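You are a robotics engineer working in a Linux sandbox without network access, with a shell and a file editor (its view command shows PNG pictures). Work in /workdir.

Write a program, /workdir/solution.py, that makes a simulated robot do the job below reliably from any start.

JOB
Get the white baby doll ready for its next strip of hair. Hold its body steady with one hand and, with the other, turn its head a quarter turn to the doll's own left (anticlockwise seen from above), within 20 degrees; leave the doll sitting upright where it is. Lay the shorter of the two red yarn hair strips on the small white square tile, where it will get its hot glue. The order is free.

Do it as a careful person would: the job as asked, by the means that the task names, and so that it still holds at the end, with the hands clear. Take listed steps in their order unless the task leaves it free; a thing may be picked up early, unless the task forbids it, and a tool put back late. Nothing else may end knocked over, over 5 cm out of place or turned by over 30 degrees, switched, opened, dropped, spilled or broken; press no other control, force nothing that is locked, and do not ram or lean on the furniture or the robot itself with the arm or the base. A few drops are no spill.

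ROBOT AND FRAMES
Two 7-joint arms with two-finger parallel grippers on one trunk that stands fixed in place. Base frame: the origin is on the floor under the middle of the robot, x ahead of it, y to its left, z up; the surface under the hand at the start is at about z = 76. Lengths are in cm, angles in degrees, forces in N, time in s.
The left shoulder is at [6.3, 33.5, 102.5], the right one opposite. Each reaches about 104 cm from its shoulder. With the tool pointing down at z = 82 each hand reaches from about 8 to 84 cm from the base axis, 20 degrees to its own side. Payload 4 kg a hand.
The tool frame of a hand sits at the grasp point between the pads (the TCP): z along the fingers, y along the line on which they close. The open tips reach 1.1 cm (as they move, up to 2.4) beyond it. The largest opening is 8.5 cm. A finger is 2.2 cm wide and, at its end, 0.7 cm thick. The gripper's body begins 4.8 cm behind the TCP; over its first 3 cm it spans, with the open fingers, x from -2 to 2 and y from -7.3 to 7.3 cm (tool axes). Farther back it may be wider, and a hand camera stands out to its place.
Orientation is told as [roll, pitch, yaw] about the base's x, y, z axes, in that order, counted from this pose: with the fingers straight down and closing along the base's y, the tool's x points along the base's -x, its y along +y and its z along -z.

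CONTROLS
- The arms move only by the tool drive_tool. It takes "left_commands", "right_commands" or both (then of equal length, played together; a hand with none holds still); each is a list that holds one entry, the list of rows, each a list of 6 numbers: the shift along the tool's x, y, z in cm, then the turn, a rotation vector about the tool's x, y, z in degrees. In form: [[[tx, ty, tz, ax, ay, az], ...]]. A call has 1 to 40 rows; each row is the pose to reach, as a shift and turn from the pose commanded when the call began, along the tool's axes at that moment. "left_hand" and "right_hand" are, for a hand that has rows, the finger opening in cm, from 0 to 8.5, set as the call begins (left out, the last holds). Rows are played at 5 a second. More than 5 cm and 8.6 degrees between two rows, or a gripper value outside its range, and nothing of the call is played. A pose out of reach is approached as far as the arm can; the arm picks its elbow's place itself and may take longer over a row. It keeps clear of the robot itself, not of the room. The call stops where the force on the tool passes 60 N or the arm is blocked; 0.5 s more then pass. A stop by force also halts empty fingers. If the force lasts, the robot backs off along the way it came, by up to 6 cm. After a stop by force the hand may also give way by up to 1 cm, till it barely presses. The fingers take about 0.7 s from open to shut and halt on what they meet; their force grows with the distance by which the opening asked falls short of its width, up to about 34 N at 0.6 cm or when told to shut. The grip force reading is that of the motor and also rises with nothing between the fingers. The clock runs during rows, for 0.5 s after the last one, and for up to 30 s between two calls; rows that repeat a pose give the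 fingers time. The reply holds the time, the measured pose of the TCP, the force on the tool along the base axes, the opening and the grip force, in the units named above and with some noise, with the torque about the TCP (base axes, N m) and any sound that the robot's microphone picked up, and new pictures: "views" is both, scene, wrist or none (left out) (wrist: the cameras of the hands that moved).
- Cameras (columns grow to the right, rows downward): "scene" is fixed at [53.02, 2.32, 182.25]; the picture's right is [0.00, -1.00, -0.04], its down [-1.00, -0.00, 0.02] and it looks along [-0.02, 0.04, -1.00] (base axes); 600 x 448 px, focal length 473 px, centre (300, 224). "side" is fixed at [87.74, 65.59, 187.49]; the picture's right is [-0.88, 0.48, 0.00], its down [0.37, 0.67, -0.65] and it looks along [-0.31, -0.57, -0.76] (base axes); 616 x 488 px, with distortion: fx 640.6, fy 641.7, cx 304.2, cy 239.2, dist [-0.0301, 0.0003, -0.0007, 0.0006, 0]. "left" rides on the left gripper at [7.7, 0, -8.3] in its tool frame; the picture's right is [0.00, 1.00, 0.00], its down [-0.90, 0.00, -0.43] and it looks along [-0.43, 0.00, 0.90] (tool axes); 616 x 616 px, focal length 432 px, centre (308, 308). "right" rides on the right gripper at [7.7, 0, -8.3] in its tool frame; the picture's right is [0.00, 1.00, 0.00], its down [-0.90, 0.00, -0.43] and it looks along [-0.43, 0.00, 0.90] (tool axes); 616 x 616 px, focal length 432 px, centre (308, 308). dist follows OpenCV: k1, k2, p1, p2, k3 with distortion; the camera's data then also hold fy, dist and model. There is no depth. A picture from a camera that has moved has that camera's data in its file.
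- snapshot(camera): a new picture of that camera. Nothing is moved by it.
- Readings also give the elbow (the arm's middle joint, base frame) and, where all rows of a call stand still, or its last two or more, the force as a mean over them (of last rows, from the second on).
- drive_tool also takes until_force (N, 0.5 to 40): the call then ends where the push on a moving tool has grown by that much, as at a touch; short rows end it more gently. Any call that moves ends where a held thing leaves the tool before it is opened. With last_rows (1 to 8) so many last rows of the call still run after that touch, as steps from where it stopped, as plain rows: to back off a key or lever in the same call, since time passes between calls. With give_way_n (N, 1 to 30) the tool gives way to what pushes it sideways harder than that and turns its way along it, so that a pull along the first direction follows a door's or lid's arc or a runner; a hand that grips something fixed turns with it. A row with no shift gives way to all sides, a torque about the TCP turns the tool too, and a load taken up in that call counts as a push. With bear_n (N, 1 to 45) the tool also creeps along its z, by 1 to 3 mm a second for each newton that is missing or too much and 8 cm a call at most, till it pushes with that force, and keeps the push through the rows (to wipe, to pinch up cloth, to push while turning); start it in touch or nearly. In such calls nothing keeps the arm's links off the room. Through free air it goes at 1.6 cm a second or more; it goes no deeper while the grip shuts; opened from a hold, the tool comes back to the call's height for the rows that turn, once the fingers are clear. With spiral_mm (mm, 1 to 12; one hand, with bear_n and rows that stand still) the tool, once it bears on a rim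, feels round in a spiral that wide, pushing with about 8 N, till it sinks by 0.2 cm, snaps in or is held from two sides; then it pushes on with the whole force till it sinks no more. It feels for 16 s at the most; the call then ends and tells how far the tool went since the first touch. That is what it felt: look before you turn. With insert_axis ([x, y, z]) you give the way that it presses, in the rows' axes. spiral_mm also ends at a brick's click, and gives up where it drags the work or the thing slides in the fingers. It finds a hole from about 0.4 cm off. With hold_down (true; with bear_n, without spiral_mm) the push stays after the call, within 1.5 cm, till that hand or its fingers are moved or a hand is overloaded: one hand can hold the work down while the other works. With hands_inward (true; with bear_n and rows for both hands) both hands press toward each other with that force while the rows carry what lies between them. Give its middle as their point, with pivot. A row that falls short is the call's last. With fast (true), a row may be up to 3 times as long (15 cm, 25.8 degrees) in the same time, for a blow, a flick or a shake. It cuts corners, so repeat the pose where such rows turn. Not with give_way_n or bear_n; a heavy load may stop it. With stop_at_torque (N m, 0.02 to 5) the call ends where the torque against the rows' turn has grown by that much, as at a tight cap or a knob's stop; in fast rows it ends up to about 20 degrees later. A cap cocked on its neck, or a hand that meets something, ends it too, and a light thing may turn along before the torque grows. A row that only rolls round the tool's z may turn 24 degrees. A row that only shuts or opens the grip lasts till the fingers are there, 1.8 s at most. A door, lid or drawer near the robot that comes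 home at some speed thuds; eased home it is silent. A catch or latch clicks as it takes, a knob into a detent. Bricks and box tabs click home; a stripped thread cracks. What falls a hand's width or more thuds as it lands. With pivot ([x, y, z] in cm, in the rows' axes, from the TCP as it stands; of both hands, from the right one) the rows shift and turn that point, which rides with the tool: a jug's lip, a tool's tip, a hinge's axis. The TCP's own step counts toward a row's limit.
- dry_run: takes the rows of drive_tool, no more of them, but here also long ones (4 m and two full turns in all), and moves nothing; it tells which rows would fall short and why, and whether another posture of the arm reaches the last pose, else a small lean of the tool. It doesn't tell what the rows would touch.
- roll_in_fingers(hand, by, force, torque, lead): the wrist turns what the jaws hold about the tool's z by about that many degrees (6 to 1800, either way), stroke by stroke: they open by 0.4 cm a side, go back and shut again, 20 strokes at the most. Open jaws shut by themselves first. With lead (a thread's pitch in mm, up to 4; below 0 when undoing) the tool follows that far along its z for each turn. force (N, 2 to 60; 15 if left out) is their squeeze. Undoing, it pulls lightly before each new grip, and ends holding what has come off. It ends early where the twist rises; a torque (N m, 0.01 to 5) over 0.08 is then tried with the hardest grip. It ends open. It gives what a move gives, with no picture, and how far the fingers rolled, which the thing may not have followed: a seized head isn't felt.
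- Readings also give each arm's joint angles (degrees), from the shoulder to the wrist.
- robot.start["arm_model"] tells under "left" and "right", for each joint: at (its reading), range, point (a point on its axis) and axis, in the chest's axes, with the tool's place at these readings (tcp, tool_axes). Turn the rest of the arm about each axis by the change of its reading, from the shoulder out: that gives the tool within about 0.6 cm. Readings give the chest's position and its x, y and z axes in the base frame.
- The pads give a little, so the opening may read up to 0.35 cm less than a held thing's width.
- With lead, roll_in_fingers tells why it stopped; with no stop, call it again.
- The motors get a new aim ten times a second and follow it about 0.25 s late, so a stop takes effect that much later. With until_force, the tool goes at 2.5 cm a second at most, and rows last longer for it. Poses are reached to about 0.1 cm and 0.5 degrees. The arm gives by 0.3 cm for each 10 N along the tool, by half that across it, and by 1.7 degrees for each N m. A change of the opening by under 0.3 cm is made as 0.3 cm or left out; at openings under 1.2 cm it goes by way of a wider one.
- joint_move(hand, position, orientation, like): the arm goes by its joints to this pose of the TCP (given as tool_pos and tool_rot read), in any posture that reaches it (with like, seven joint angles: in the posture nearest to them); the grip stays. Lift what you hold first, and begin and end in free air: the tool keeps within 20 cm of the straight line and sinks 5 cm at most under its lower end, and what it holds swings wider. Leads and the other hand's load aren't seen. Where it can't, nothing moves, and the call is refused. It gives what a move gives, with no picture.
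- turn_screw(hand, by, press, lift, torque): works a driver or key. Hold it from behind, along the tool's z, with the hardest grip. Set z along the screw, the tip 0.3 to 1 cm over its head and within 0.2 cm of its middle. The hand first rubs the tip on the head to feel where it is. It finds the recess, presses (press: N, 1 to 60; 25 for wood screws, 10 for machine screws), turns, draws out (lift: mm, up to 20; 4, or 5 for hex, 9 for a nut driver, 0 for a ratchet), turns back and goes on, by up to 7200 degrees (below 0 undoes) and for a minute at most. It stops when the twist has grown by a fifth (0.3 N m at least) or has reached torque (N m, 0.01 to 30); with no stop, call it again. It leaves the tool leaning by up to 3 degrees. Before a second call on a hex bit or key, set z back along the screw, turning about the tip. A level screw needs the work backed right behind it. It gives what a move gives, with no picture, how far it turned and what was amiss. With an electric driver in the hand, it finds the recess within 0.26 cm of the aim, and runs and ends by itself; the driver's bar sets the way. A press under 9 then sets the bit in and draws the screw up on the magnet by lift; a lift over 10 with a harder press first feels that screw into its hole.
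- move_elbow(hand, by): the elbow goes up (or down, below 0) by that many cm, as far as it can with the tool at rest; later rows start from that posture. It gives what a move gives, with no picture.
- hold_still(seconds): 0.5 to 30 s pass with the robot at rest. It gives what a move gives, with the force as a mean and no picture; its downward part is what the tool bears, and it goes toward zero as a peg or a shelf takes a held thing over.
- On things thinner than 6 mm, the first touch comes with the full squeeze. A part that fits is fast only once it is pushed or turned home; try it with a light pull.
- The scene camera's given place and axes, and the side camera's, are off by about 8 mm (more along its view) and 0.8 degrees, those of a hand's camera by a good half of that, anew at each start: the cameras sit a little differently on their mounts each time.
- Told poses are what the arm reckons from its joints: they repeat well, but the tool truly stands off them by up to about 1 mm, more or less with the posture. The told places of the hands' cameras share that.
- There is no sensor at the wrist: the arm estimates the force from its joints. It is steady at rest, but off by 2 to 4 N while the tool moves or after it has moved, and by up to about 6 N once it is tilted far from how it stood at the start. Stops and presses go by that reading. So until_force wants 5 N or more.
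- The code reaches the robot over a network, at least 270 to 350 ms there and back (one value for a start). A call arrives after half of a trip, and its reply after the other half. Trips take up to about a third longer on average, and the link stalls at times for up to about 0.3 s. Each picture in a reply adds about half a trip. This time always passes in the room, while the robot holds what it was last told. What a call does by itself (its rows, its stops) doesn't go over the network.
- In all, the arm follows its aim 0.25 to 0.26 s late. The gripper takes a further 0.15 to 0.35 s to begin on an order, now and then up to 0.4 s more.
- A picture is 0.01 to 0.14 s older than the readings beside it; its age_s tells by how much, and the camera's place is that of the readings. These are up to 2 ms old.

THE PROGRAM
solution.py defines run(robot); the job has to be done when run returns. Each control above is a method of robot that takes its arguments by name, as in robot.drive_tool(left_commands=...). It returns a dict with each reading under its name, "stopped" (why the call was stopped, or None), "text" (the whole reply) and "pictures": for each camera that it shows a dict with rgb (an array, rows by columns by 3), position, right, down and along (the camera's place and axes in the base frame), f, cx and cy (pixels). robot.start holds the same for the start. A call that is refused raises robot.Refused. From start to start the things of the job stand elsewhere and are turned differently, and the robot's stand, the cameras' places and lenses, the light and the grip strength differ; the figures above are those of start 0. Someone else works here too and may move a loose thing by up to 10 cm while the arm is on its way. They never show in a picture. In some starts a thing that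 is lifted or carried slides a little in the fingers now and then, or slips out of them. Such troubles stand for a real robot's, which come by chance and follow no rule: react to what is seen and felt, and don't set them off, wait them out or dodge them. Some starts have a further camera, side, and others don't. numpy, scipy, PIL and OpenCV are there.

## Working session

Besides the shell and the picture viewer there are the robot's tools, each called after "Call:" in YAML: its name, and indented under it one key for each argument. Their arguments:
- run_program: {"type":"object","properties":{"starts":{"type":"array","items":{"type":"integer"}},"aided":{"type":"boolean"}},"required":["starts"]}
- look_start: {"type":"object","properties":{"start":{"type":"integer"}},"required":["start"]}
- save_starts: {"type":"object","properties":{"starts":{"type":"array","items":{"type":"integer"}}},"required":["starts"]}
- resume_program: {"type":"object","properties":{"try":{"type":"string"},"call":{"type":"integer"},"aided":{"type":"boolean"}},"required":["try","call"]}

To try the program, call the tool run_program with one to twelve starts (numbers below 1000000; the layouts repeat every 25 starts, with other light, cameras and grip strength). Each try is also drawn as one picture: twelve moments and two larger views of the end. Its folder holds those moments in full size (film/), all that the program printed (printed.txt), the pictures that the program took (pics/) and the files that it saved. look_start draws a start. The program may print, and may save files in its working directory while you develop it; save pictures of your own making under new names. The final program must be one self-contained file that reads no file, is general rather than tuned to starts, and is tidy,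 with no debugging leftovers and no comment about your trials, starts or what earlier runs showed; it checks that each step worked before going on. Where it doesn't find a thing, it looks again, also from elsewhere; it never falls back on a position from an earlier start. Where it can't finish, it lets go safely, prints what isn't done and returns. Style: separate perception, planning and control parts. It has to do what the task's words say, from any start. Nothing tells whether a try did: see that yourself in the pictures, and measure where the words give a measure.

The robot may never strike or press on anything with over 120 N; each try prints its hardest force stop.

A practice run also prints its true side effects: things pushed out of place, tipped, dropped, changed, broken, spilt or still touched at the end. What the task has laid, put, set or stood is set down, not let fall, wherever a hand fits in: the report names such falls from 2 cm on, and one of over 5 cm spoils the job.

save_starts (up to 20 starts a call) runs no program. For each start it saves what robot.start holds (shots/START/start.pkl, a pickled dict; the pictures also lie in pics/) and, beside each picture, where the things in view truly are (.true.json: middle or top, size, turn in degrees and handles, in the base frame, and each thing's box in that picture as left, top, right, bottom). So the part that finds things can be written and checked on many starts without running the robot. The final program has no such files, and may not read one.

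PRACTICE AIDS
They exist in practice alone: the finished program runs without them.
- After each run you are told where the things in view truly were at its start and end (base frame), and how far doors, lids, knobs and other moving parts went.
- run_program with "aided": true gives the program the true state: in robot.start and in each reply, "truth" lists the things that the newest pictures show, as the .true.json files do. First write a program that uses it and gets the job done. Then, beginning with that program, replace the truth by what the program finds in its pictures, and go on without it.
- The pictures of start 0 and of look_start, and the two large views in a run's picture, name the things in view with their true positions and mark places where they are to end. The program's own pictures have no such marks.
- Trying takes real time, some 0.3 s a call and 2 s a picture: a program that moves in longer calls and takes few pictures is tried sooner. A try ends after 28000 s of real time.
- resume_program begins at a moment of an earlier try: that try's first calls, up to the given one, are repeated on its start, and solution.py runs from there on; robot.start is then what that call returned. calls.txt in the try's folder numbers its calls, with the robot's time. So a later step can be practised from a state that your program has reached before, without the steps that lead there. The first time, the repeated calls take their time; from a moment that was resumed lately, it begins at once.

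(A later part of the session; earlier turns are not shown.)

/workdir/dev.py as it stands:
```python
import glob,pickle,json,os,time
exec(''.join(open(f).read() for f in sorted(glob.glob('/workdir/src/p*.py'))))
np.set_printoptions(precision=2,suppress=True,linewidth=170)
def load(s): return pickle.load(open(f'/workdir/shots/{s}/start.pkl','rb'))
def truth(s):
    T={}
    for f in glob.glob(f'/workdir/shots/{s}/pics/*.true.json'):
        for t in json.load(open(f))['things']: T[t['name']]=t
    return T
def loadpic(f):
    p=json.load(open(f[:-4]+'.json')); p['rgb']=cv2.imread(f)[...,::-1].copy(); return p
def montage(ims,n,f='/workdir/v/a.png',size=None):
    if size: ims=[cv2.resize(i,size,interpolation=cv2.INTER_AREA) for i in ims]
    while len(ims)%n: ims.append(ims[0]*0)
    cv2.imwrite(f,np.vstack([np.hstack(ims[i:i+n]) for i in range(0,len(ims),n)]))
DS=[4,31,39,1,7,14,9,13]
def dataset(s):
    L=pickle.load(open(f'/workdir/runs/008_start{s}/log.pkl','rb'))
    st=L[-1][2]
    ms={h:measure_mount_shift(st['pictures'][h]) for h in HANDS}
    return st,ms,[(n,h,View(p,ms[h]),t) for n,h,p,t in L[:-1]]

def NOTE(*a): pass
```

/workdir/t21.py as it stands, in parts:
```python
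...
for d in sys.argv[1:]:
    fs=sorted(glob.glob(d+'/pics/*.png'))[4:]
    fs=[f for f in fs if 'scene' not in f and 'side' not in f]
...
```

Call:
run_program:
  starts: [135,136,137,138,139,140,141,142,143,144,145,146]

```text
start 135: the program ran to its end; ended at 161 s after 56 calls; force stops 0; side effects: none; picture: runs/023_start135/film.png
truly, at the start (base frame, cm): baby doll middle [58.8, -15.0, 79.5], turned -90.0 degrees; doll head middle [59.0, -15.0, 86.0], turned to -0.0 degrees (shut 0.0, open 90.0); yarn hair strip middle [80.3, -1.4, 76.1], its own corners [[79.2, 4.2, 76.1], [77.0, -4.3, 76.1], [83.5, -4.0, 76.1], [84.0, 1.7, 76.1]], 100% lying open; drip tile middle [45.0, 3.0, 76.3], turned -90.0 degrees; silicone finger cap middle [59.8, 5.7, 76.7], turned 161.0 degrees; doll right arm middle [60.6, -18.5, 80.5], turned to -0.0 degrees (shut 0.0, open 60.0); doll left arm middle [60.6, -11.5, 80.5], turned to -0.0 degrees (shut 0.0, open 60.0); silicone finger cap middle [65.0, 7.3, 76.7], turned -137.0 degrees; silicone finger cap middle [68.0, 15.1, 76.7], turned -161.0 degrees
truly, at the end (base frame, cm): baby doll middle [59.1, -14.8, 79.5], turned -91.0 degrees; doll head middle [59.3, -14.8, 86.0], turned to 89.9 degrees (shut 0.0, open 90.0); yarn hair strip middle [45.2, 2.9, 76.8], its own corners [[40.1, 4.6, 77.3], [46.1, -1.3, 76.7], [48.9, 4.7, 76.7], [44.2, 7.6, 77.0]], 100% lying open; drip tile middle [45.0, 3.0, 76.3], turned -90.0 degrees; doll right arm middle [60.8, -18.3, 80.5], turned to -0.0 degrees (shut 0.0, open 60.0); glue gun switch middle [72.3, 24.4, 79.5], slid to 0.8 (shut 0.0, open 0.8); loaded glue stick middle [68.3, 28.6, 77.7], slid to 0.0 (shut 0.0, open 11.0); doll left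 arm middle [61.0, -11.4, 80.5], turned to -0.0 degrees (shut 0.0, open 60.0); moss bag middle [67.9, -36.0, 77.0]; doll right leg middle [62.1, -17.4, 77.1], turned to -0.0 degrees (shut 0.0, open 80.0); hot glue gun middle [72.9, 19.2, 77.7], turned -30.0 degrees; glue gun trigger middle [71.3, 19.9, 77.7], turned to -0.0 degrees (shut 0.0, open 17.0); doll left leg middle [62.2, -12.3, 77.1], turned to -0.0 degrees (shut 0.0, open 80.0); silicone finger cap middle [68.0, 15.1, 76.7], turned -161.0 degrees
truly, parts that move: doll head turns from 0 (shut) to 90 (open) degrees: -0 at the start, -0 to 89.9 on the way, 89.9 at the end; doll right arm turns from 0 (shut) to 60 (open) degrees: -0 at the start, -0 to -0 on the way, -0 at the end; doll left arm turns from 0 (shut) to 60 (open) degrees: -0 at the start, -0 to -0 on the way, -0 at the end; glue gun switch slides from 0 (shut) to 8 (open) mm: 8 at the start, 8 to 8 on the way, 8 at the end; loaded glue stick slides from 0 (shut) to 110 (open) mm: 0 at the start, 0 to 0 on the way, 0 at the end; glue gun trigger turns from 0 (shut) to 17 (open) degrees: -0 at the start, -0 to -0 on the way, -0 at the end; doll right leg turns from 0 (shut) to 80 (open) degrees: -0 at the start, -0 to -0 on the way, -0 at the end; doll left leg turns from 0 (shut) to 80 (open) degrees: -0 at the start, -0 to -0 on the way, -0 at the end
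Done: the head is turned and the shorter strip lies on the tile.

start 136: the program ran to its end; ended at 163 s after 56 calls; force stops 0; side effects: none; picture: runs/023_start136/film.png
truly, at the start (base frame, cm): baby doll middle [58.8, -15.0, 79.5], turned -90.0 degrees; doll head middle [59.0, -15.0, 86.0], turned to -0.0 degrees (shut 0.0, open 90.0); yarn hair strip middle [80.3, -1.4, 76.1], its own corners [[79.2, 4.2, 76.1], [77.0, -4.3, 76.1], [83.5, -4.0, 76.1], [84.0, 1.7, 76.1]], 100% lying open; drip tile middle [45.0, 3.0, 76.3], turned -90.0 degrees; doll right arm middle [60.6, -18.5, 80.5], turned to -0.0 degrees (shut 0.0, open 60.0); doll left arm middle [60.6, -11.5, 80.5], turned to -0.0 degrees (shut 0.0, open 60.0); doll right leg middle [61.9, -17.6, 77.1], turned to -0.0 degrees (shut 0.0, open 80.0); silicone finger cap middle [59.8, 5.7, 76.7], turned 161.0 degrees; doll left leg middle [61.9, -12.5, 77.1], turned to -0.0 degrees (shut 0.0, open 80.0); silicone finger cap middle [65.0, 7.3, 76.7], turned -137.0 degrees
truly, at the end (base frame, cm): baby doll middle [58.9, -15.1, 79.5], turned -91.0 degrees; doll head middle [59.1, -15.1, 86.0], turned to 89.8 degrees (shut 0.0, open 90.0); yarn hair strip middle [45.3, 3.5, 76.8], its own corners [[40.2, 4.4, 77.5], [46.6, -0.5, 76.7], [49.0, 5.6, 76.7], [43.9, 7.9, 76.5]], 100% lying open; drip tile middle [45.0, 3.0, 76.3], turned -90.0 degrees; doll right arm middle [60.7, -18.6, 80.5], turned to -0.0 degrees (shut 0.0, open 60.0); glue gun switch middle [72.3, 24.4, 79.5], slid to 0.8 (shut 0.0, open 0.8); loaded glue stick middle [68.3, 28.6, 77.7], slid to 0.0 (shut 0.0, open 11.0); doll left arm middle [60.8, -11.7, 80.5], turned to -0.0 degrees (shut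 0.0, open 60.0); moss bag middle [67.9, -36.0, 77.0]; doll right leg middle [62.0, -17.7, 77.1], turned to -0.0 degrees (shut 0.0, open 80.0); hot glue gun middle [72.9, 19.2, 77.7], turned -30.0 degrees; glue gun trigger middle [71.3, 19.9, 77.7], turned to -0.0 degrees (shut 0.0, open 17.0); doll left leg middle [62.1, -12.6, 77.1], turned to -0.0 degrees (shut 0.0, open 80.0); silicone finger cap middle [68.0, 15.1, 76.7], turned -161.0 degrees
truly, parts that move: doll head turns from 0 (shut) to 90 (open) degrees: -0 at the start, -0.1 to 89.9 on the way, 89.8 at the end; doll right arm turns from 0 (shut) to 60 (open) degrees: -0 at the start, -0 to -0 on the way, -0 at the end; doll left arm turns from 0 (shut) to 60 (open) degrees: -0 at the start, -0 to -0 on the way, -0 at the end; doll right leg turns from 0 (shut) to 80 (open) degrees: -0 at the start, -0 to 0.2 on the way, -0 at the end; doll left leg turns from 0 (shut) to 80 (open) degrees: -0 at the start, -0 to -0 on the way, -0 at the end; glue gun switch slides from 0 (shut) to 8 (open) mm: 8 at the start, 8 to 8 on the way, 8 at the end; loaded glue stick slides from 0 (shut) to 110 (open) mm: 0 at the start, 0 to 0 on the way, 0 at the end; glue gun trigger turns from 0 (shut) to 17 (open) degrees: -0 at the start, -0 to -0 on the way, -0 at the end
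Done: the head is turned and the shorter strip lies on the tile.

start 137: the program ran to its end; ended at 156 s after 57 calls; force stops 0; side effects: none; picture: runs/023_start137/film.png
truly, at the start (base frame, cm): baby doll middle [53.8, -10.0, 79.5], turned -90.0 degrees; doll head middle [54.0, -10.0, 86.0], turned to -0.0 degrees (shut 0.0, open 90.0); yarn hair strip middle [75.3, 3.6, 76.1], its own corners [[74.2, 9.2, 76.1], [72.0, 0.7, 76.1], [78.5, 1.0, 76.1], [79.0, 6.7, 76.1]], 100% lying open; drip tile middle [40.0, 8.0, 76.3], turned -90.0 degrees; doll right arm middle [55.6, -13.5, 80.5], turned to -0.0 degrees (shut 0.0, open 60.0); doll left arm middle [55.6, -6.5, 80.5], turned to -0.0 degrees (shut 0.0, open 60.0); silicone finger cap middle [54.8, 10.7, 76.7], turned 161.0 degrees; doll right leg middle [56.9, -12.6, 77.1], turned to -0.0 degrees (shut 0.0, open 80.0)
truly, at the end (base frame, cm): baby doll middle [54.0, -10.1, 79.5], turned -92.0 degrees; doll head middle [54.2, -10.1, 86.0], turned to 90.0 degrees (shut 0.0, open 90.0); yarn hair strip middle [39.6, 8.3, 76.8], its own corners [[41.7, 13.1, 77.4], [35.3, 7.6, 76.6], [41.0, 4.4, 76.7], [44.2, 9.0, 77.1]], 100% lying open; drip tile middle [40.0, 8.0, 76.3], turned -90.0 degrees; glue gun switch middle [67.3, 29.4, 79.5], slid to 0.8 (shut 0.0, open 0.8); loaded glue stick middle [63.3, 33.6, 77.7], slid to 0.0 (shut 0.0, open 11.0); doll right arm middle [55.7, -13.6, 80.5], turned to -0.0 degrees (shut 0.0, open 60.0); moss bag middle [62.9, -31.0, 77.0]; hot glue gun middle [67.9, 24.2, 77.7], turned -30.0 degrees; glue gun trigger middle [66.3, 24.9, 77.7], turned to -0.0 degrees (shut 0.0, open 17.0); silicone finger cap middle [63.0, 20.1, 76.7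], turned -161.0 degrees; display base middle [55.0, -43.5, 76.6], turned -90.0 degrees; glue gun stand middle [73.7, 22.5, 77.7], turned to 0.0 degrees (shut 70.0, open 0.0); doll left arm middle [55.9, -6.7, 80.5], turned to -0.0 degrees (shut 0.0, open 60.0); doll right leg middle [57.0, -12.8, 77.1], turned to -0.0 degrees (shut 0.0, open 80.0); glue trimming middle [70.2, -21.2, 76.1], its own corners [[68.8, -20.0, 76.1], [70.3, -21.8, 76.1], [71.4, -22.0, 76.1], [71.5, -21.3, 76.1]], 100% lying open
truly, parts that move: doll head turns from 0 (shut) to 90 (open) degrees: -0 at the start, -0.1 to 90 on the way, 90 at the end; doll right arm turns from 0 (shut) to 60 (open) degrees: -0 at the start, -0 to -0 on the way, -0 at the end; doll left arm turns from 0 (shut) to 60 (open) degrees: -0 at the start, -0 to -0 on the way, -0 at the end; doll right leg turns from 0 (shut) to 80 (open) degrees: -0 at the start, -0 to 0.1 on the way, -0 at the end; glue gun switch slides from 0 (shut) to 8 (open) mm: 8 at the start, 8 to 8 on the way, 8 at the end; loaded glue stick slides from 0 (shut) to 110 (open) mm: 0 at the start, 0 to 0 on the way, 0 at the end; glue gun trigger turns from 0 (shut) to 17 (open) degrees: -0 at the start, -0 to -0 on the way, -0 at the end; glue gun stand turns from 70 (shut) to 0 (open) degrees: 0 at the start, 0 to 0 on the way, 0 at the end
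Done: the head is turned and the shorter strip lies on the tile.

start 138: the program ran to its end; ended at 160 s after 57 calls; force stops 0; side effects: none; picture: runs/023_start138/film.png
truly, at the start (base frame, cm): baby doll middle [53.8, -15.0, 79.5], turned -90.0 degrees; doll head middle [54.0, -15.0, 86.0], turned to -0.0 degrees (shut 0.0, open 90.0); yarn hair strip middle [75.3, -1.4, 76.1], its own corners [[74.2, 4.2, 76.1], [72.0, -4.3, 76.1], [78.5, -4.0, 76.1], [79.0, 1.7, 76.1]], 100% lying open; drip tile middle [40.0, 3.0, 76.3], turned -90.0 degrees; doll right arm middle [55.6, -18.5, 80.5], turned to -0.0 degrees (shut 0.0, open 60.0); doll left arm middle [55.6, -11.5, 80.5], turned to -0.0 degrees (shut 0.0, open 60.0); doll right leg middle [56.9, -17.6, 77.1], turned to -0.0 degrees (shut 0.0, open 80.0); doll left leg middle [56.9, -12.5, 77.1], turned to -0.0 degrees (shut 0.0, open 80.0); silicone finger cap middle [54.8, 5.7, 76.7], turned 161.0 degrees; moss bag middle [62.9, -36.0, 77.0]
truly, at the end (base frame, cm): baby doll middle [54.1, -15.0, 79.5], turned -94.0 degrees; doll head middle [54.3, -15.0, 86.0], turned to 90.0 degrees (shut 0.0, open 90.0); yarn hair strip middle [40.1, 3.9, 76.8], its own corners [[35.3, 3.4, 77.3], [41.9, 0.2, 76.7], [43.3, 6.6, 76.7], [38.0, 7.7, 76.6]], 100% lying open; drip tile middle [40.0, 3.0, 76.3], turned -90.0 degrees; doll right arm middle [55.7, -18.5, 80.5], turned to -0.0 degrees (shut 0.0, open 60.0); glue gun switch middle [67.3, 24.4, 79.5], slid to 0.8 (shut 0.0, open 0.8); loaded glue stick middle [63.3, 28.6, 77.7], slid to 0.0 (shut 0.0, open 11.0); moss bag middle [62.9, -36.0, 77.0]; doll left arm middle [56.1, -11.6, 80.5], turned to -0.0 degrees (shut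 0.0, open 60.0); hot glue gun middle [67.9, 19.2, 77.7], turned -30.0 degrees; glue gun trigger middle [66.3, 19.9, 77.7], turned to -0.0 degrees (shut 0.0, open 17.0); doll right leg middle [57.0, -17.7, 77.1], turned to -0.0 degrees (shut 0.0, open 80.0); glue trimming middle [70.2, -26.2, 76.1], its own corners [[68.8, -25.0, 76.1], [70.3, -26.8, 76.1], [71.4, -27.0, 76.1], [71.5, -26.3, 76.1]], 100% lying open; silicone finger cap middle [63.0, 15.1, 76.7], turned -161.0 degrees; doll left leg middle [57.4, -12.6, 77.1], turned to -0.0 degrees (shut 0.0, open 80.0); glue gun cord middle [60.4, 47.3, 76.6]
truly, parts that move: doll head turns from 0 (shut) to 90 (open) degrees: -0 at the start, -0.2 to 90 on the way, 90 at the end; doll right arm turns from 0 (shut) to 60 (open) degrees: -0 at the start, -0 to -0 on the way, -0 at the end; doll left arm turns from 0 (shut) to 60 (open) degrees: -0 at the start, -0 to -0 on the way, -0 at the end; doll right leg turns from 0 (shut) to 80 (open) degrees: -0 at the start, -0 to 0.1 on the way, -0 at the end; doll left leg turns from 0 (shut) to 80 (open) degrees: -0 at the start, -0 to -0 on the way, -0 at the end; glue gun switch slides from 0 (shut) to 8 (open) mm: 8 at the start, 8 to 8 on the way, 8 at the end; loaded glue stick slides from 0 (shut) to 110 (open) mm: 0 at the start, 0 to 0 on the way, 0 at the end; glue gun trigger turns from 0 (shut) to 17 (open) degrees: -0 at the start, -0 to -0 on the way, -0 at the end
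Done: the head is turned and the shorter strip lies on the tile.

start 139: the program ran to its end; ended at 167 s after 57 calls; force stops 0; side effects: none; picture: runs/023_start139/film.png
truly, at the start (base frame, cm): baby doll middle [53.8, -20.0, 79.5], turned -90.0 degrees; doll head middle [54.0, -20.0, 86.0], turned to -0.0 degrees (shut 0.0, open 90.0); yarn hair strip middle [75.3, -6.4, 76.1], its own corners [[74.2, -0.8, 76.1], [72.0, -9.3, 76.1], [78.5, -9.0, 76.1], [79.0, -3.3, 76.1]], 100% lying open; drip tile middle [40.0, -2.0, 76.3], turned -90.0 degrees; silicone finger cap middle [54.8, 0.7, 76.7], turned 161.0 degrees; silicone finger cap middle [60.0, 2.3, 76.7], turned -137.0 degrees; silicone finger cap middle [63.0, 10.1, 76.7], turned -161.0 degrees; glue gun switch middle [67.3, 19.4, 79.5], slid to 0.8 (shut 0.0, open 0.8); glue gun trigger middle [66.3, 14.9, 77.7], turned to -0.0 degrees (shut 0.0, open 17.0); loaded glue stick middle [63.3, 23.6, 77.7], slid to 0.0 (shut 0.0, open 11.0); hot glue gun middle [67.9, 14.2, 77.7], turned -30.0 degrees; doll right arm middle [55.6, -23.5, 80.5], turned to -0.0 degrees (shut 0.0, open 60.0); doll left arm middle [55.6, -16.5, 80.5], turned to -0.0 degrees (shut 0.0, open 60.0); glue gun stand middle [73.7, 12.5, 77.7], turned to 0.0 degrees (shut 70.0, open 0.0); yarn end middle [71.2, 4.0, 76.1], its own corners [[70.2, 5.8, 76.1], [71.6, 1.9, 76.1], [71.9, 2.0, 76.1], [71.3, 4.7, 76.1]], 100% lying open; doll right leg middle [56.9, -22.6, 77.1], turned to -0.0 degrees (shut 0.0, open 80.0)
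truly, at the end (base frame, cm): baby doll middle [54.0, -20.2, 79.5], turned -91.0 degrees; doll head middle [54.2, -20.2, 86.0], turned to 90.0 degrees (shut 0.0, open 90.0); yarn hair strip middle [40.1, -1.9, 76.8], its own corners [[35.3, -1.4, 77.1], [41.2, -6.0, 76.7], [43.8, 0.1, 76.7], [38.8, 2.6, 76.7]], 100% lying open; drip tile middle [40.0, -2.0, 76.3], turned -90.0 degrees; doll right arm middle [55.8, -23.7, 80.5], turned to -0.0 degrees (shut 0.0, open 60.0); doll left arm middle [55.9, -16.7, 80.5], turned to -0.0 degrees (shut 0.0, open 60.0); glue gun switch middle [67.3, 19.4, 79.5], slid to 0.8 (shut 0.0, open 0.8); loaded glue stick middle [63.3, 23.6, 77.7], slid to 0.0 (shut 0.0, open 11.0); doll right leg middle [57.1, -22.8, 77.1], turned to -0.0 degrees (shut 0.0, open 80.0); doll left leg middle [57.1, -17.7, 77.1], turned to -0.0 degrees (shut 0.0, open 80.0); moss bag middle [62.9, -41.0, 77.0]; hot glue gun middle [67.9, 14.2, 77.7], turned -30.0 degrees; glue gun cord middle [60.4, 42.3, 76.6]; glue trimming middle [70.2, -31.2, 76.1], its own corners [[68.8, -30.0, 76.1], [70.3, -31.8, 76.1], [71.4, -32.0, 76.1], [71.5, -31.3, 76.1]], 100% lying open; glue gun trigger middle [66.3, 14.9, 77.7], turned to -0.0 degrees (shut 0.0, open 17.0); socket block switch middle [67.8, 50.0, 79.8], turned to 12.0 degrees (shut -12.0, open 12.0)
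truly, parts that move: doll head turns from 0 (shut) to 90 (open) degrees: -0 at the start, -0.1 to 90 on the way, 90 at the end; glue gun switch slides from 0 (shut) to 8 (open) mm: 8 at the start, 8 to 8 on the way, 8 at the end; glue gun trigger turns from 0 (shut) to 17 (open) degrees: -0 at the start, -0 to -0 on the way, -0 at the end; loaded glue stick slides from 0 (shut) to 110 (open) mm: 0 at the start, 0 to 0 on the way, 0 at the end; doll right arm turns from 0 (shut) to 60 (open) degrees: -0 at the start, -0 to -0 on the way, -0 at the end; doll left arm turns from 0 (shut) to 60 (open) degrees: -0 at the start, -0 to -0 on the way, -0 at the end; glue gun stand turns from 70 (shut) to 0 (open) degrees: 0 at the start, 0 to 0 on the way, 0 at the end; doll right leg turns from 0 (shut) to 80 (open) degrees: -0 at the start, -0 to 0.1 on the way, -0 at the end
Done: the head is turned and the shorter strip lies on the tile.

start 140: the program ran to its end; ended at 161 s after 56 calls; force stops 0; side effects: none; picture: runs/023_start140/film.png
truly, at the start (base frame, cm): baby doll middle [58.8, 0.0, 79.5], turned -90.0 degrees; doll head middle [59.0, 0.0, 86.0], turned to -0.0 degrees (shut 0.0, open 90.0); yarn hair strip middle [80.3, 13.7, 76.1], its own corners [[79.2, 19.2, 76.1], [77.0, 10.7, 76.1], [83.5, 11.0, 76.1], [84.0, 16.7, 76.1]], 100% lying open; drip tile middle [45.0, 18.0, 76.3], turned -90.0 degrees
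truly, at the end (base frame, cm): baby doll middle [58.9, 0.0, 79.5], turned -91.0 degrees; doll head middle [59.1, 0.0, 86.0], turned to 90.0 degrees (shut 0.0, open 90.0); yarn hair strip middle [45.4, 18.0, 76.8], its own corners [[46.1, 23.0, 77.0], [41.4, 16.8, 76.7], [47.6, 14.5, 76.7], [49.8, 19.4, 76.7]], 100% lying open; drip tile middle [45.0, 18.0, 76.3], turned -90.0 degrees; display base middle [60.0, -33.5, 76.6], turned -90.0 degrees; glue gun switch middle [72.2, 39.4, 79.5], slid to 0.8 (shut 0.0, open 0.8); silicone finger cap middle [59.8, 20.8, 76.7], turned 161.0 degrees; silicone finger cap middle [68.0, 30.1, 76.7], turned -161.0 degrees; silicone finger cap middle [65.0, 22.3, 76.7], turned -137.0 degrees; glue gun trigger middle [71.3, 35.0, 77.7], turned to -0.0 degrees (shut 0.0, open 17.0); moss bag middle [67.9, -21.0, 77.0]; hot glue gun middle [72.9, 34.2, 77.7], turned -30.0 degrees
truly, parts that move: doll head turns from 0 (shut) to 90 (open) degrees: -0 at the start, -0 to 90 on the way, 90 at the end; doll left arm turns from 0 (shut) to 60 (open) degrees: -0 at the start, -0 to -0 on the way, -0 at the end; doll right arm turns from 0 (shut) to 60 (open) degrees: -0 at the start, -0 to -0 on the way, -0 at the end; doll left leg turns from 0 (shut) to 80 (open) degrees: -0 at the start, -0 to -0 on the way, -0 at the end; doll right leg turns from 0 (shut) to 80 (open) degrees: -0 at the start, -0 to -0 on the way, -0 at the end; glue gun trigger turns from 0 (shut) to 17 (open) degrees: -0 at the start, -0 to -0 on the way, -0 at the end; glue gun switch slides from 0 (shut) to 8 (open) mm: 8 at the start, 8 to 8 on the way, 8 at the end; loaded glue stick slides from 0 (shut) to 110 (open) mm: 0 at the start, 0 to 0 on the way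, 0 at the end
Done: the head is turned and the shorter strip lies on the tile.

start 141: the program ran to its end; ended at 153 s after 55 calls; force stops 0; side effects: none; picture: runs/023_start141/film.png
truly, at the start (base frame, cm): baby doll middle [53.8, -10.0, 79.5], turned -90.0 degrees; doll head middle [54.0, -10.0, 86.0], turned to -0.0 degrees (shut 0.0, open 90.0); yarn hair strip middle [75.3, 3.7, 76.1], its own corners [[74.2, 9.2, 76.1], [72.0, 0.7, 76.1], [78.5, 1.0, 76.1], [79.0, 6.7, 76.1]], 100% lying open; drip tile middle [40.0, 8.0, 76.3], turned -90.0 degrees; silicone finger cap middle [54.8, 10.8, 76.7], turned 161.0 degrees; silicone finger cap middle [60.0, 12.3, 76.7], turned -137.0 degrees; silicone finger cap middle [63.0, 20.1, 76.7], turned -161.0 degrees; doll right arm middle [55.6, -13.5, 80.5], turned to -0.0 degrees (shut 0.0, open 60.0); glue gun switch middle [67.2, 29.4, 79.5], slid to 0.8 (shut 0.0, open 0.8); glue gun trigger middle [66.3, 25.0, 77.7], turned to -0.0 degrees (shut 0.0, open 17.0); doll left arm middle [55.6, -6.5, 80.5], turned to -0.0 degrees (shut 0.0, open 60.0); loaded glue stick middle [63.3, 33.7, 77.7], slid to 0.0 (shut 0.0, open 11.0); hot glue gun middle [67.9, 24.2, 77.7], turned -30.0 degrees
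truly, at the end (base frame, cm): baby doll middle [54.0, -10.1, 79.5], turned -91.0 degrees; doll head middle [54.2, -10.1, 86.0], turned to 89.8 degrees (shut 0.0, open 90.0); yarn hair strip middle [40.4, 8.4, 76.8], its own corners [[41.9, 13.4, 76.8], [36.2, 7.4, 76.7], [42.2, 4.7, 76.7], [44.7, 9.0, 76.7]], 100% lying open; drip tile middle [40.0, 8.0, 76.3], turned -90.0 degrees; loaded glue stick middle [63.3, 33.7, 77.7], slid to 0.0 (shut 0.0, open 11.0); doll right arm middle [55.8, -13.6, 80.5], turned to -0.0 degrees (shut 0.0, open 60.0); hot glue gun middle [67.9, 24.2, 77.7], turned -30.0 degrees; moss bag middle [62.9, -31.0, 77.0]; glue gun trigger middle [66.3, 25.0, 77.7], turned to -0.0 degrees (shut 0.0, open 17.0); silicone finger cap middle [63.0, 20.1, 76.7], turned -161.0 degrees; display base middle [55.0, -43.5, 76.6], turned -90.0 degrees; glue gun stand middle [73.7, 22.5, 77.7], turned to 0.0 degrees (shut 70.0, open 0.0); doll left arm middle [55.9, -6.7, 80.5], turned to -0.0 degrees (shut 0.0, open 60.0); doll right leg middle [57.0, -12.7, 77.1], turned to -0.0 degrees (shut 0.0, open 80.0); glue trimming middle [70.2, -21.2, 76.1], its own corners [[68.8, -19.9, 76.1], [70.3, -21.8, 76.1], [71.4, -22.0, 76.1], [71.5, -21.3, 76.1]], 100% lying open; silicone finger cap middle [60.0, 12.3, 76.7], turned -137.0 degrees
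truly, parts that move: doll head turns from 0 (shut) to 90 (open) degrees: -0 at the start, -0.5 to 89.8 on the way, 89.8 at the end; doll right arm turns from 0 (shut) to 60 (open) degrees: -0 at the start, -0 to -0 on the way, -0 at the end; glue gun switch slides from 0 (shut) to 8 (open) mm: 8 at the start, 8 to 8 on the way, 8 at the end; glue gun trigger turns from 0 (shut) to 17 (open) degrees: -0 at the start, -0 to -0 on the way, -0 at the end; doll left arm turns from 0 (shut) to 60 (open) degrees: -0 at the start, -0 to -0 on the way, -0 at the end; loaded glue stick slides from 0 (shut) to 110 (open) mm: 0 at the start, 0 to 0 on the way, 0 at the end; glue gun stand turns from 70 (shut) to 0 (open) degrees: 0 at the start, 0 to 0 on the way, 0 at the end; doll right leg turns from 0 (shut) to 80 (open) degrees: -0 at the start, -0 to 0.1 on the way, -0 at the end
Done: the head is turned and the shorter strip lies on the tile.

start 142: the program ran to its end; ended at 155 s after 56 calls; force stops 0; side effects: none; picture: runs/023_start142/film.png
truly, at the start (base frame, cm): baby doll middle [58.8, -15.0, 79.5], turned -90.0 degrees; doll head middle [59.0, -15.0, 86.0], turned to -0.0 degrees (shut 0.0, open 90.0); yarn hair strip middle [80.3, -1.4, 76.1], its own corners [[79.2, 4.2, 76.1], [77.0, -4.3, 76.1], [83.5, -4.0, 76.1], [84.0, 1.7, 76.1]], 100% lying open; drip tile middle [45.0, 3.0, 76.3], turned -90.0 degrees; silicone finger cap middle [59.8, 5.7, 76.7], turned 161.0 degrees; silicone finger cap middle [65.0, 7.3, 76.7], turned -137.0 degrees; silicone finger cap middle [68.0, 15.1, 76.7], turned -161.0 degrees; loaded glue stick middle [68.3, 28.6, 77.7], slid to 0.0 (shut 0.0, open 11.0); glue gun trigger middle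 [71.3, 19.9, 77.7], turned to -0.0 degrees (shut 0.0, open 17.0); glue gun switch middle [72.3, 24.4, 79.5], slid to 0.8 (shut 0.0, open 0.8); doll left arm middle [60.6, -11.5, 80.5], turned to -0.0 degrees (shut 0.0, open 60.0); hot glue gun middle [72.9, 19.2, 77.7], turned -30.0 degrees
truly, at the end (base frame, cm): baby doll middle [59.0, -15.2, 79.5], turned -92.0 degrees; doll head middle [59.2, -15.2, 86.0], turned to 90.0 degrees (shut 0.0, open 90.0); yarn hair strip middle [45.4, 2.9, 76.8], its own corners [[40.2, 4.3, 77.3], [46.7, -1.2, 76.7], [49.0, 4.9, 76.7], [44.0, 7.3, 76.7]], 100% lying open; drip tile middle [45.0, 3.0, 76.3], turned -90.0 degrees; doll right arm middle [60.7, -18.7, 80.5], turned to -0.0 degrees (shut 0.0, open 60.0); glue gun switch middle [72.3, 24.4, 79.5], slid to 0.8 (shut 0.0, open 0.8); loaded glue stick middle [68.3, 28.6, 77.7], slid to 0.0 (shut 0.0, open 11.0); doll left arm middle [61.0, -11.8, 80.5], turned to -0.0 degrees (shut 0.0, open 60.0); moss bag middle [67.9, -36.0, 77.0]; doll right leg middle [62.0, -17.8, 77.1], turned to 0.0 degrees (shut 0.0, open 80.0); hot glue gun middle [72.9, 19.2, 77.7], turned -30.0 degrees; glue gun trigger middle [71.3, 19.9, 77.7], turned to -0.0 degrees (shut 0.0, open 17.0); doll left leg middle [62.2, -12.7, 77.1], turned to 0.0 degrees (shut 0.0, open 80.0); silicone finger cap middle [68.0, 15.1, 76.7], turned -161.0 degrees
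truly, parts that move: doll head turns from 0 (shut) to 90 (open) degrees: -0 at the start, -0.1 to 90 on the way, 90 at the end; loaded glue stick slides from 0 (shut) to 110 (open) mm: 0 at the start, 0 to 0 on the way, 0 at the end; glue gun trigger turns from 0 (shut) to 17 (open) degrees: -0 at the start, -0 to -0 on the way, -0 at the end; glue gun switch slides from 0 (shut) to 8 (open) mm: 8 at the start, 8 to 8 on the way, 8 at the end; doll left arm turns from 0 (shut) to 60 (open) degrees: -0 at the start, -0 to -0 on the way, -0 at the end; doll right arm turns from 0 (shut) to 60 (open) degrees: -0 at the start, -0 to -0 on the way, -0 at the end; doll right leg turns from 0 (shut) to 80 (open) degrees: -0 at the start, -0 to -0 on the way, 0 at the end; doll left leg turns from 0 (shut) to 80 (open) degrees: -0 at the start, -0 to -0 on the way, 0 at the end
Done: the head is turned and the shorter strip lies on the tile.

start 143: the program ran to its end; ended at 155 s after 56 calls; force stops 0; side effects: none; picture: runs/023_start143/film.png
truly, at the start (base frame, cm): baby doll middle [58.8, 0.0, 79.5], turned -90.0 degrees; doll head middle [59.0, 0.0, 86.0], turned to -0.0 degrees (shut 0.0, open 90.0); yarn hair strip middle [80.3, 13.6, 76.1], its own corners [[79.2, 19.2, 76.1], [77.0, 10.7, 76.1], [83.5, 11.0, 76.1], [84.0, 16.7, 76.1]], 100% lying open; drip tile middle [45.0, 18.0, 76.3], turned -90.0 degrees; silicone finger cap middle [59.8, 20.7, 76.7], turned 161.0 degrees; doll left arm middle [60.6, 3.5, 80.5], turned to -0.0 degrees (shut 0.0, open 60.0); silicone finger cap middle [65.0, 22.3, 76.7], turned -137.0 degrees
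truly, at the end (base frame, cm): baby doll middle [59.0, 0.1, 79.5], turned -92.0 degrees; doll head middle [59.2, 0.1, 86.0], turned to 89.6 degrees (shut 0.0, open 90.0); yarn hair strip middle [44.7, 17.6, 76.8], its own corners [[46.3, 22.7, 77.4], [40.5, 16.5, 76.7], [46.5, 13.8, 76.7], [49.3, 18.6, 76.8]], 100% lying open; drip tile middle [45.0, 18.0, 76.3], turned -90.0 degrees; display base middle [60.0, -33.5, 76.6], turned -90.0 degrees; silicone finger cap middle [59.8, 20.7, 76.7], turned 161.0 degrees; silicone finger cap middle [68.0, 30.1, 76.7], turned -161.0 degrees; silicone finger cap middle [65.0, 22.3, 76.7], turned -137.0 degrees; glue gun trigger middle [71.3, 34.9, 77.7], turned to -0.0 degrees (shut 0.0, open 17.0); hot glue gun middle [72.9, 34.2, 77.7], turned -30.0 degrees; moss bag middle [67.9, -21.0, 77.0]; loaded glue stick middle [68.3, 43.6, 77.7], slid to 0.0 (shut 0.0, open 11.0)
truly, parts that move: doll head turns from 0 (shut) to 90 (open) degrees: -0 at the start, -0 to 89.6 on the way, 89.6 at the end; doll left arm turns from 0 (shut) to 60 (open) degrees: -0 at the start, -0 to -0 on the way, -0 at the end; glue gun switch slides from 0 (shut) to 8 (open) mm: 8 at the start, 8 to 8 on the way, 8 at the end; glue gun trigger turns from 0 (shut) to 17 (open) degrees: -0 at the start, -0 to -0 on the way, -0 at the end; loaded glue stick slides from 0 (shut) to 110 (open) mm: 0 at the start, 0 to 0 on the way, 0 at the end; doll right arm turns from 0 (shut) to 60 (open) degrees: -0 at the start, -0 to -0 on the way, -0 at the end; doll right leg turns from 0 (shut) to 80 (open) degrees: -0 at the start, -0 to -0 on the way, 0 at the end; doll left leg turns from 0 (shut) to 80 (open) degrees: -0 at the start, -0 to -0 on the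 way, 0 at the end
Done: the head is turned and the shorter strip lies on the tile.

start 144: the program ran to its end; ended at 158 s after 55 calls; force stops 0; side effects: none; picture: runs/023_start144/film.png
truly, at the start (base frame, cm): baby doll middle [53.8, -10.0, 79.5], turned -90.0 degrees; doll head middle [54.0, -10.0, 86.0], turned to -0.0 degrees (shut 0.0, open 90.0); yarn hair strip middle [75.3, 3.6, 76.1], its own corners [[74.2, 9.2, 76.1], [72.0, 0.7, 76.1], [78.5, 1.0, 76.1], [79.0, 6.7, 76.1]], 100% lying open; drip tile middle [40.0, 8.0, 76.3], turned -90.0 degrees; silicone finger cap middle [54.8, 10.7, 76.7], turned 161.0 degrees
truly, at the end (base frame, cm): baby doll middle [54.1, -9.9, 79.5], turned -91.0 degrees; doll head middle [54.3, -9.9, 86.0], turned to 90.0 degrees (shut 0.0, open 90.0); yarn hair strip middle [40.2, 9.0, 76.8], its own corners [[41.9, 13.5, 76.9], [35.9, 8.8, 76.7], [41.4, 5.1, 76.7], [44.7, 9.0, 76.7]], 100% lying open; drip tile middle [40.0, 8.0, 76.3], turned -90.0 degrees; glue gun switch middle [67.3, 29.4, 79.5], slid to 0.8 (shut 0.0, open 0.8); loaded glue stick middle [63.3, 33.6, 77.7], slid to 0.0 (shut 0.0, open 11.0); doll right arm middle [55.8, -13.4, 80.5], turned to -0.0 degrees (shut 0.0, open 60.0); moss bag middle [62.9, -31.0, 77.0]; hot glue gun middle [67.9, 24.2, 77.7], turned -30.0 degrees; glue gun trigger middle [66.3, 24.9, 77.7], turned to -0.0 degrees (shut 0.0, open 17.0); silicone finger cap middle [63.0, 20.1, 76.7], turned -161.0 degrees; display base middle [55.0, -43.5, 76.6], turned -90.0 degrees; glue gun stand middle [73.7, 22.5, 77.7], turned to 0.0 degrees (shut 70.0, open 0.0); doll left arm middle [56.0, -6.5, 80.5], turned to -0.0 degrees (shut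 0.0, open 60.0); doll right leg middle [57.1, -12.5, 77.1], turned to -0.0 degrees (shut 0.0, open 80.0); glue trimming middle [70.2, -21.2, 76.1], its own corners [[68.8, -20.0, 76.1], [70.3, -21.8, 76.1], [71.4, -22.0, 76.1], [71.5, -21.3, 76.1]], 100% lying open
truly, parts that move: doll head turns from 0 (shut) to 90 (open) degrees: -0 at the start, -0 to 90 on the way, 90 at the end; glue gun switch slides from 0 (shut) to 8 (open) mm: 8 at the start, 8 to 8 on the way, 8 at the end; loaded glue stick slides from 0 (shut) to 110 (open) mm: 0 at the start, 0 to 0 on the way, 0 at the end; glue gun trigger turns from 0 (shut) to 17 (open) degrees: -0 at the start, -0 to -0 on the way, -0 at the end; glue gun stand turns from 70 (shut) to 0 (open) degrees: 0 at the start, 0 to 0 on the way, 0 at the end; doll right arm turns from 0 (shut) to 60 (open) degrees: -0 at the start, -0 to -0 on the way, -0 at the end; doll left arm turns from 0 (shut) to 60 (open) degrees: -0 at the start, -0 to -0 on the way, -0 at the end; doll right leg turns from 0 (shut) to 80 (open) degrees: -0 at the start, -0 to -0 on the way, -0 at the end
Done: the head is turned and the shorter strip lies on the tile.

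start 145: the program ran to its end; ended at 153 s after 55 calls; force stops 0; side effects: none; picture: runs/023_start145/film.png
truly, at the start (base frame, cm): baby doll middle [58.8, -5.0, 79.5], turned -90.0 degrees; doll head middle [59.0, -5.0, 86.0], turned to -0.0 degrees (shut 0.0, open 90.0); yarn hair strip middle [80.3, 8.6, 76.1], its own corners [[79.2, 14.2, 76.1], [77.0, 5.7, 76.1], [83.5, 6.0, 76.1], [84.0, 11.7, 76.1]], 100% lying open; drip tile middle [45.0, 13.0, 76.3], turned -90.0 degrees; silicone finger cap middle [59.8, 15.7, 76.7], turned 161.0 degrees
truly, at the end (base frame, cm): baby doll middle [58.9, -5.0, 79.5], turned -91.0 degrees; doll head middle [59.1, -5.0, 86.0], turned to 89.4 degrees (shut 0.0, open 90.0); yarn hair strip middle [45.8, 12.6, 76.8], its own corners [[47.1, 17.8, 77.6], [41.7, 11.4, 76.7], [47.8, 8.9, 76.7], [50.2, 14.0, 76.4]], 100% lying open; drip tile middle [45.0, 13.0, 76.3], turned -90.0 degrees; display base middle [60.0, -38.5, 76.6], turned -90.0 degrees; moss bag middle [67.9, -26.0, 77.0]; glue gun trigger middle [71.3, 29.9, 77.7], turned to -0.0 degrees (shut 0.0, open 17.0); loaded glue stick middle [68.3, 38.6, 77.7], slid to 0.0 (shut 0.0, open 11.0); silicone finger cap middle [68.0, 25.1, 76.7], turned -161.0 degrees; hot glue gun middle [72.9, 29.2, 77.7], turned -30.0 degrees; doll right arm middle [60.7, -8.5, 80.5], turned to -0.0 degrees (shut 0.0, open 60.0); silicone finger cap middle [65.0, 17.3, 76.7], turned -137.0 degrees; silicone finger cap middle [59.8, 15.7, 76.7], turned 161.0 degrees
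truly, parts that move: doll head turns from 0 (shut) to 90 (open) degrees: -0 at the start, -0 to 89.4 on the way, 89.4 at the end; glue gun switch slides from 0 (shut) to 8 (open) mm: 8 at the start, 8 to 8 on the way, 8 at the end; glue gun trigger turns from 0 (shut) to 17 (open) degrees: -0 at the start, -0 to -0 on the way, -0 at the end; loaded glue stick slides from 0 (shut) to 110 (open) mm: 0 at the start, 0 to 0 on the way, 0 at the end; doll right arm turns from 0 (shut) to 60 (open) degrees: -0 at the start, -0 to -0 on the way, -0 at the end; doll left arm turns from 0 (shut) to 60 (open) degrees: -0 at the start, -0 to -0 on the way, -0 at the end; doll right leg turns from 0 (shut) to 80 (open) degrees: -0 at the start, -0 to 0.1 on the way, -0 at the end; doll left leg turns from 0 (shut) to 80 (open) degrees: -0 at the start, -0 to -0 on the way, 0 at the end
Done: the head is turned and the shorter strip lies on the tile.

start 146: the program ran to its end; ended at 157 s after 56 calls; force stops 0; side effects: none; picture: runs/023_start146/film.png
truly, at the start (base frame, cm): baby doll middle [53.8, 0.0, 79.5], turned -90.0 degrees; doll head middle [54.0, 0.0, 86.0], turned to -0.0 degrees (shut 0.0, open 90.0); yarn hair strip middle [75.3, 13.6, 76.1], its own corners [[74.2, 19.2, 76.1], [72.0, 10.7, 76.1], [78.5, 11.0, 76.1], [79.0, 16.7, 76.1]], 100% lying open; drip tile middle [40.0, 18.0, 76.3], turned -90.0 degrees; silicone finger cap middle [54.8, 20.7, 76.7], turned 161.0 degrees; doll left arm middle [55.6, 3.5, 80.5], turned to -0.0 degrees (shut 0.0, open 60.0); silicone finger cap middle [60.0, 22.3, 76.7], turned -137.0 degrees; doll right arm middle [55.6, -3.5, 80.5], turned to -0.0 degrees (shut 0.0, open 60.0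); silicone finger cap middle [63.0, 30.1, 76.7], turned -161.0 degrees; doll left leg middle [56.9, 2.5, 77.1], turned to -0.0 degrees (shut 0.0, open 80.0); glue gun trigger middle [66.3, 34.9, 77.7], turned to -0.0 degrees (shut 0.0, open 17.0); doll right leg middle [56.9, -2.6, 77.1], turned to -0.0 degrees (shut 0.0, open 80.0)
truly, at the end (base frame, cm): baby doll middle [53.9, 0.1, 79.5], turned -90.0 degrees; doll head middle [54.1, 0.1, 86.0], turned to 90.0 degrees (shut 0.0, open 90.0); yarn hair strip middle [39.7, 17.7, 76.8], its own corners [[40.6, 22.8, 77.5], [35.7, 16.3, 76.7], [41.9, 14.2, 76.7], [44.1, 19.2, 76.7]], 100% lying open; drip tile middle [40.0, 18.0, 76.3], turned -90.0 degrees; glue gun trigger middle [66.3, 34.9, 77.7], turned to -0.0 degrees (shut 0.0, open 17.0); silicone finger cap middle [63.0, 30.1, 76.7], turned -161.0 degrees; display base middle [55.0, -33.5, 76.6], turned -90.0 degrees; silicone finger cap middle [60.0, 22.3, 76.7], turned -137.0 degrees; hot glue gun middle [67.9, 34.2, 77.7], turned -30.0 degrees; moss bag middle [62.9, -21.0, 77.0]; silicone finger cap middle [54.8, 20.7, 76.7], turned 161.0 degrees; loaded glue stick middle [63.3, 43.6, 77.7], slid to 0.0 (shut 0.0, open 11.0); glue gun stand middle [73.7, 32.5, 77.7], turned to 0.0 degrees (shut 70.0, open 0.0); yarn end middle [71.2, 24.0, 76.1], its own corners [[70.2, 25.8, 76.1], [71.6, 21.9, 76.1], [71.9, 22.0, 76.1], [71.3, 24.7, 76.1]], 100% lying open
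truly, parts that move: doll head turns from 0 (shut) to 90 (open) degrees: -0 at the start, -0.1 to 90 on the way, 90 at the end; doll left arm turns from 0 (shut) to 60 (open) degrees: -0 at the start, -0 to -0 on the way, -0 at the end; doll right arm turns from 0 (shut) to 60 (open) degrees: -0 at the start, -0 to -0 on the way, -0 at the end; doll left leg turns from 0 (shut) to 80 (open) degrees: -0 at the start, -0 to -0 on the way, 0 at the end; glue gun trigger turns from 0 (shut) to 17 (open) degrees: -0 at the start, -0 to -0 on the way, -0 at the end; doll right leg turns from 0 (shut) to 80 (open) degrees: -0 at the start, -0 to 0.1 on the way, 0 at the end; glue gun switch slides from 0 (shut) to 8 (open) mm: 8 at the start, 8 to 8 on the way, 8 at the end; loaded glue stick slides from 0 (shut) to 110 (open) mm: 0 at the start, 0 to 0 on the way, 0 at the end
Done: the head is turned and the shorter strip lies on the tile.
```

```bash
cd /workdir && for d in runs/023_*; do cmp -s $d/solution.py solution.py && echo -n "same " ; done; echo; cat runs/023_*/printed.txt | sort | uniq -c; python3 - <<'EOF'
import ast,re
src=open('solution.py').read(); t=ast.parse(src)
names=[n.name for n in ast.walk(t) if isinstance(n,(ast.FunctionDef,ast.ClassDef))]+[x.id for n in t.body if isinstance(n,ast.Assign) for g in n.targets for x in ast.walk(g) if isinstance(x,ast.Name)]
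print('unused:',[n for n in names if len(re.findall(r'\b'+n+r'\b',src))<2 and not n.startswith('__')])
from dev import *
ims=[]
for d in sorted(glob.glob('runs/023_*')):
    f=sorted(glob.glob(d+'/pics/*.png'))[-1]
    im=cv2.resize(cv2.imread(f)[70:370,158:458],(210,210),interpolation=cv2.INTER_AREA)
    cv2.putText(im,d[-3:],(5,18),0,0.6,(255,0,0),2); ims.append(im)
montage(ims,6)
EOF
```

```text
same same same same same same same same same same same same 
     12 Done: the head is turned and the shorter strip lies on the tile.
unused: []
```

View /workdir/v/a.png

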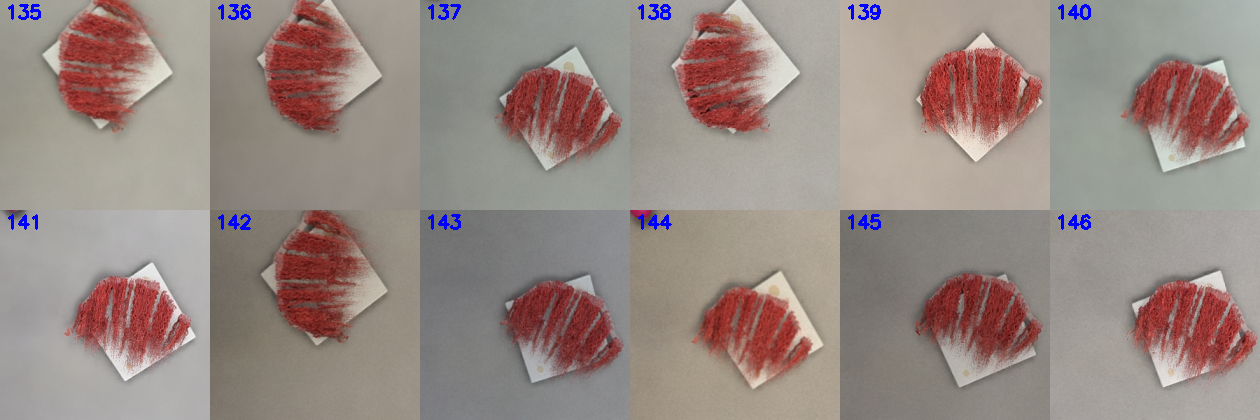

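View /workdir/runs/023_start138/film.png

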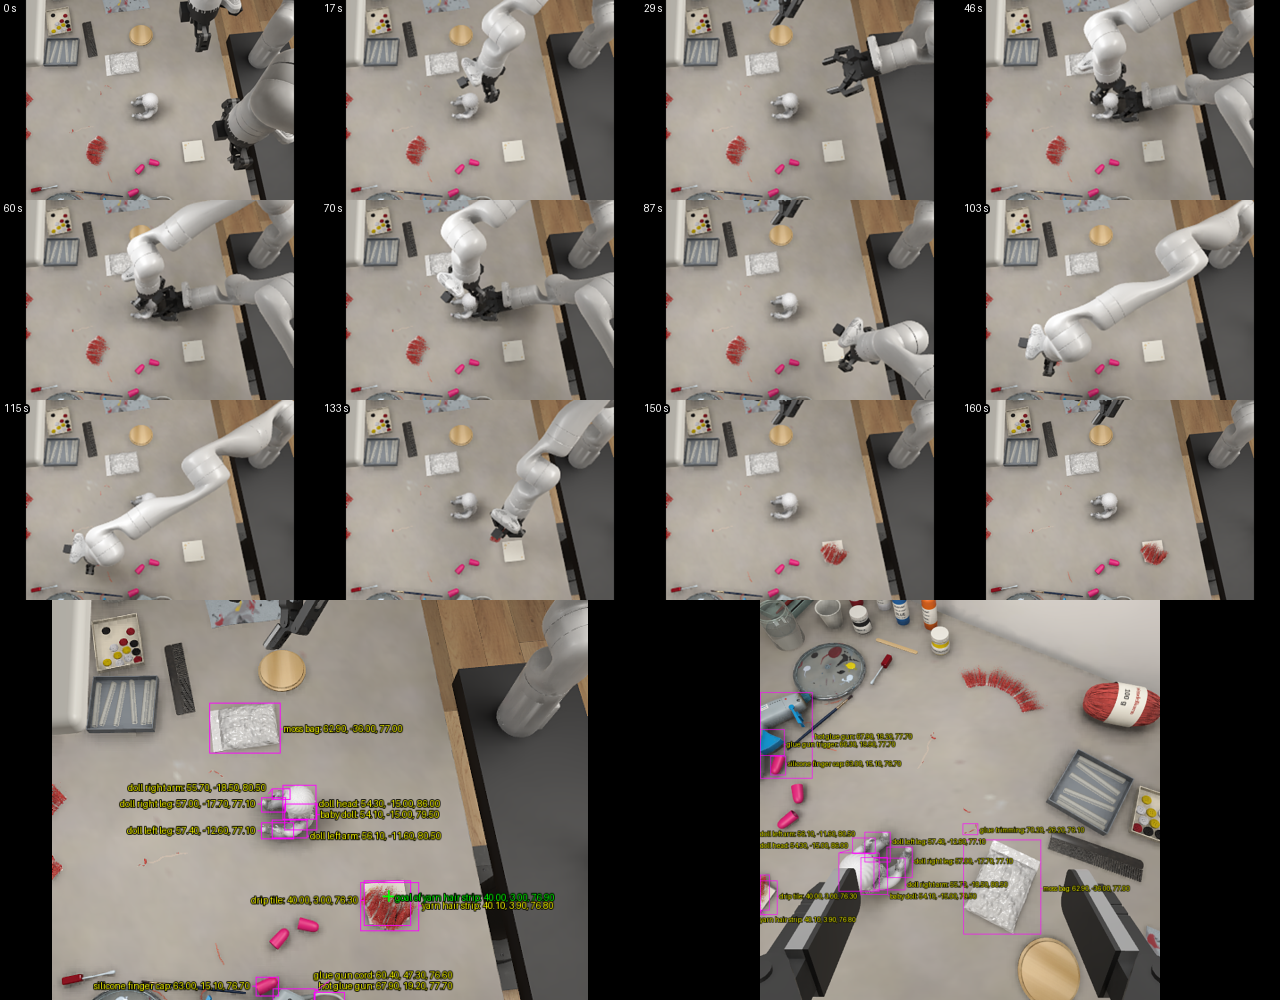

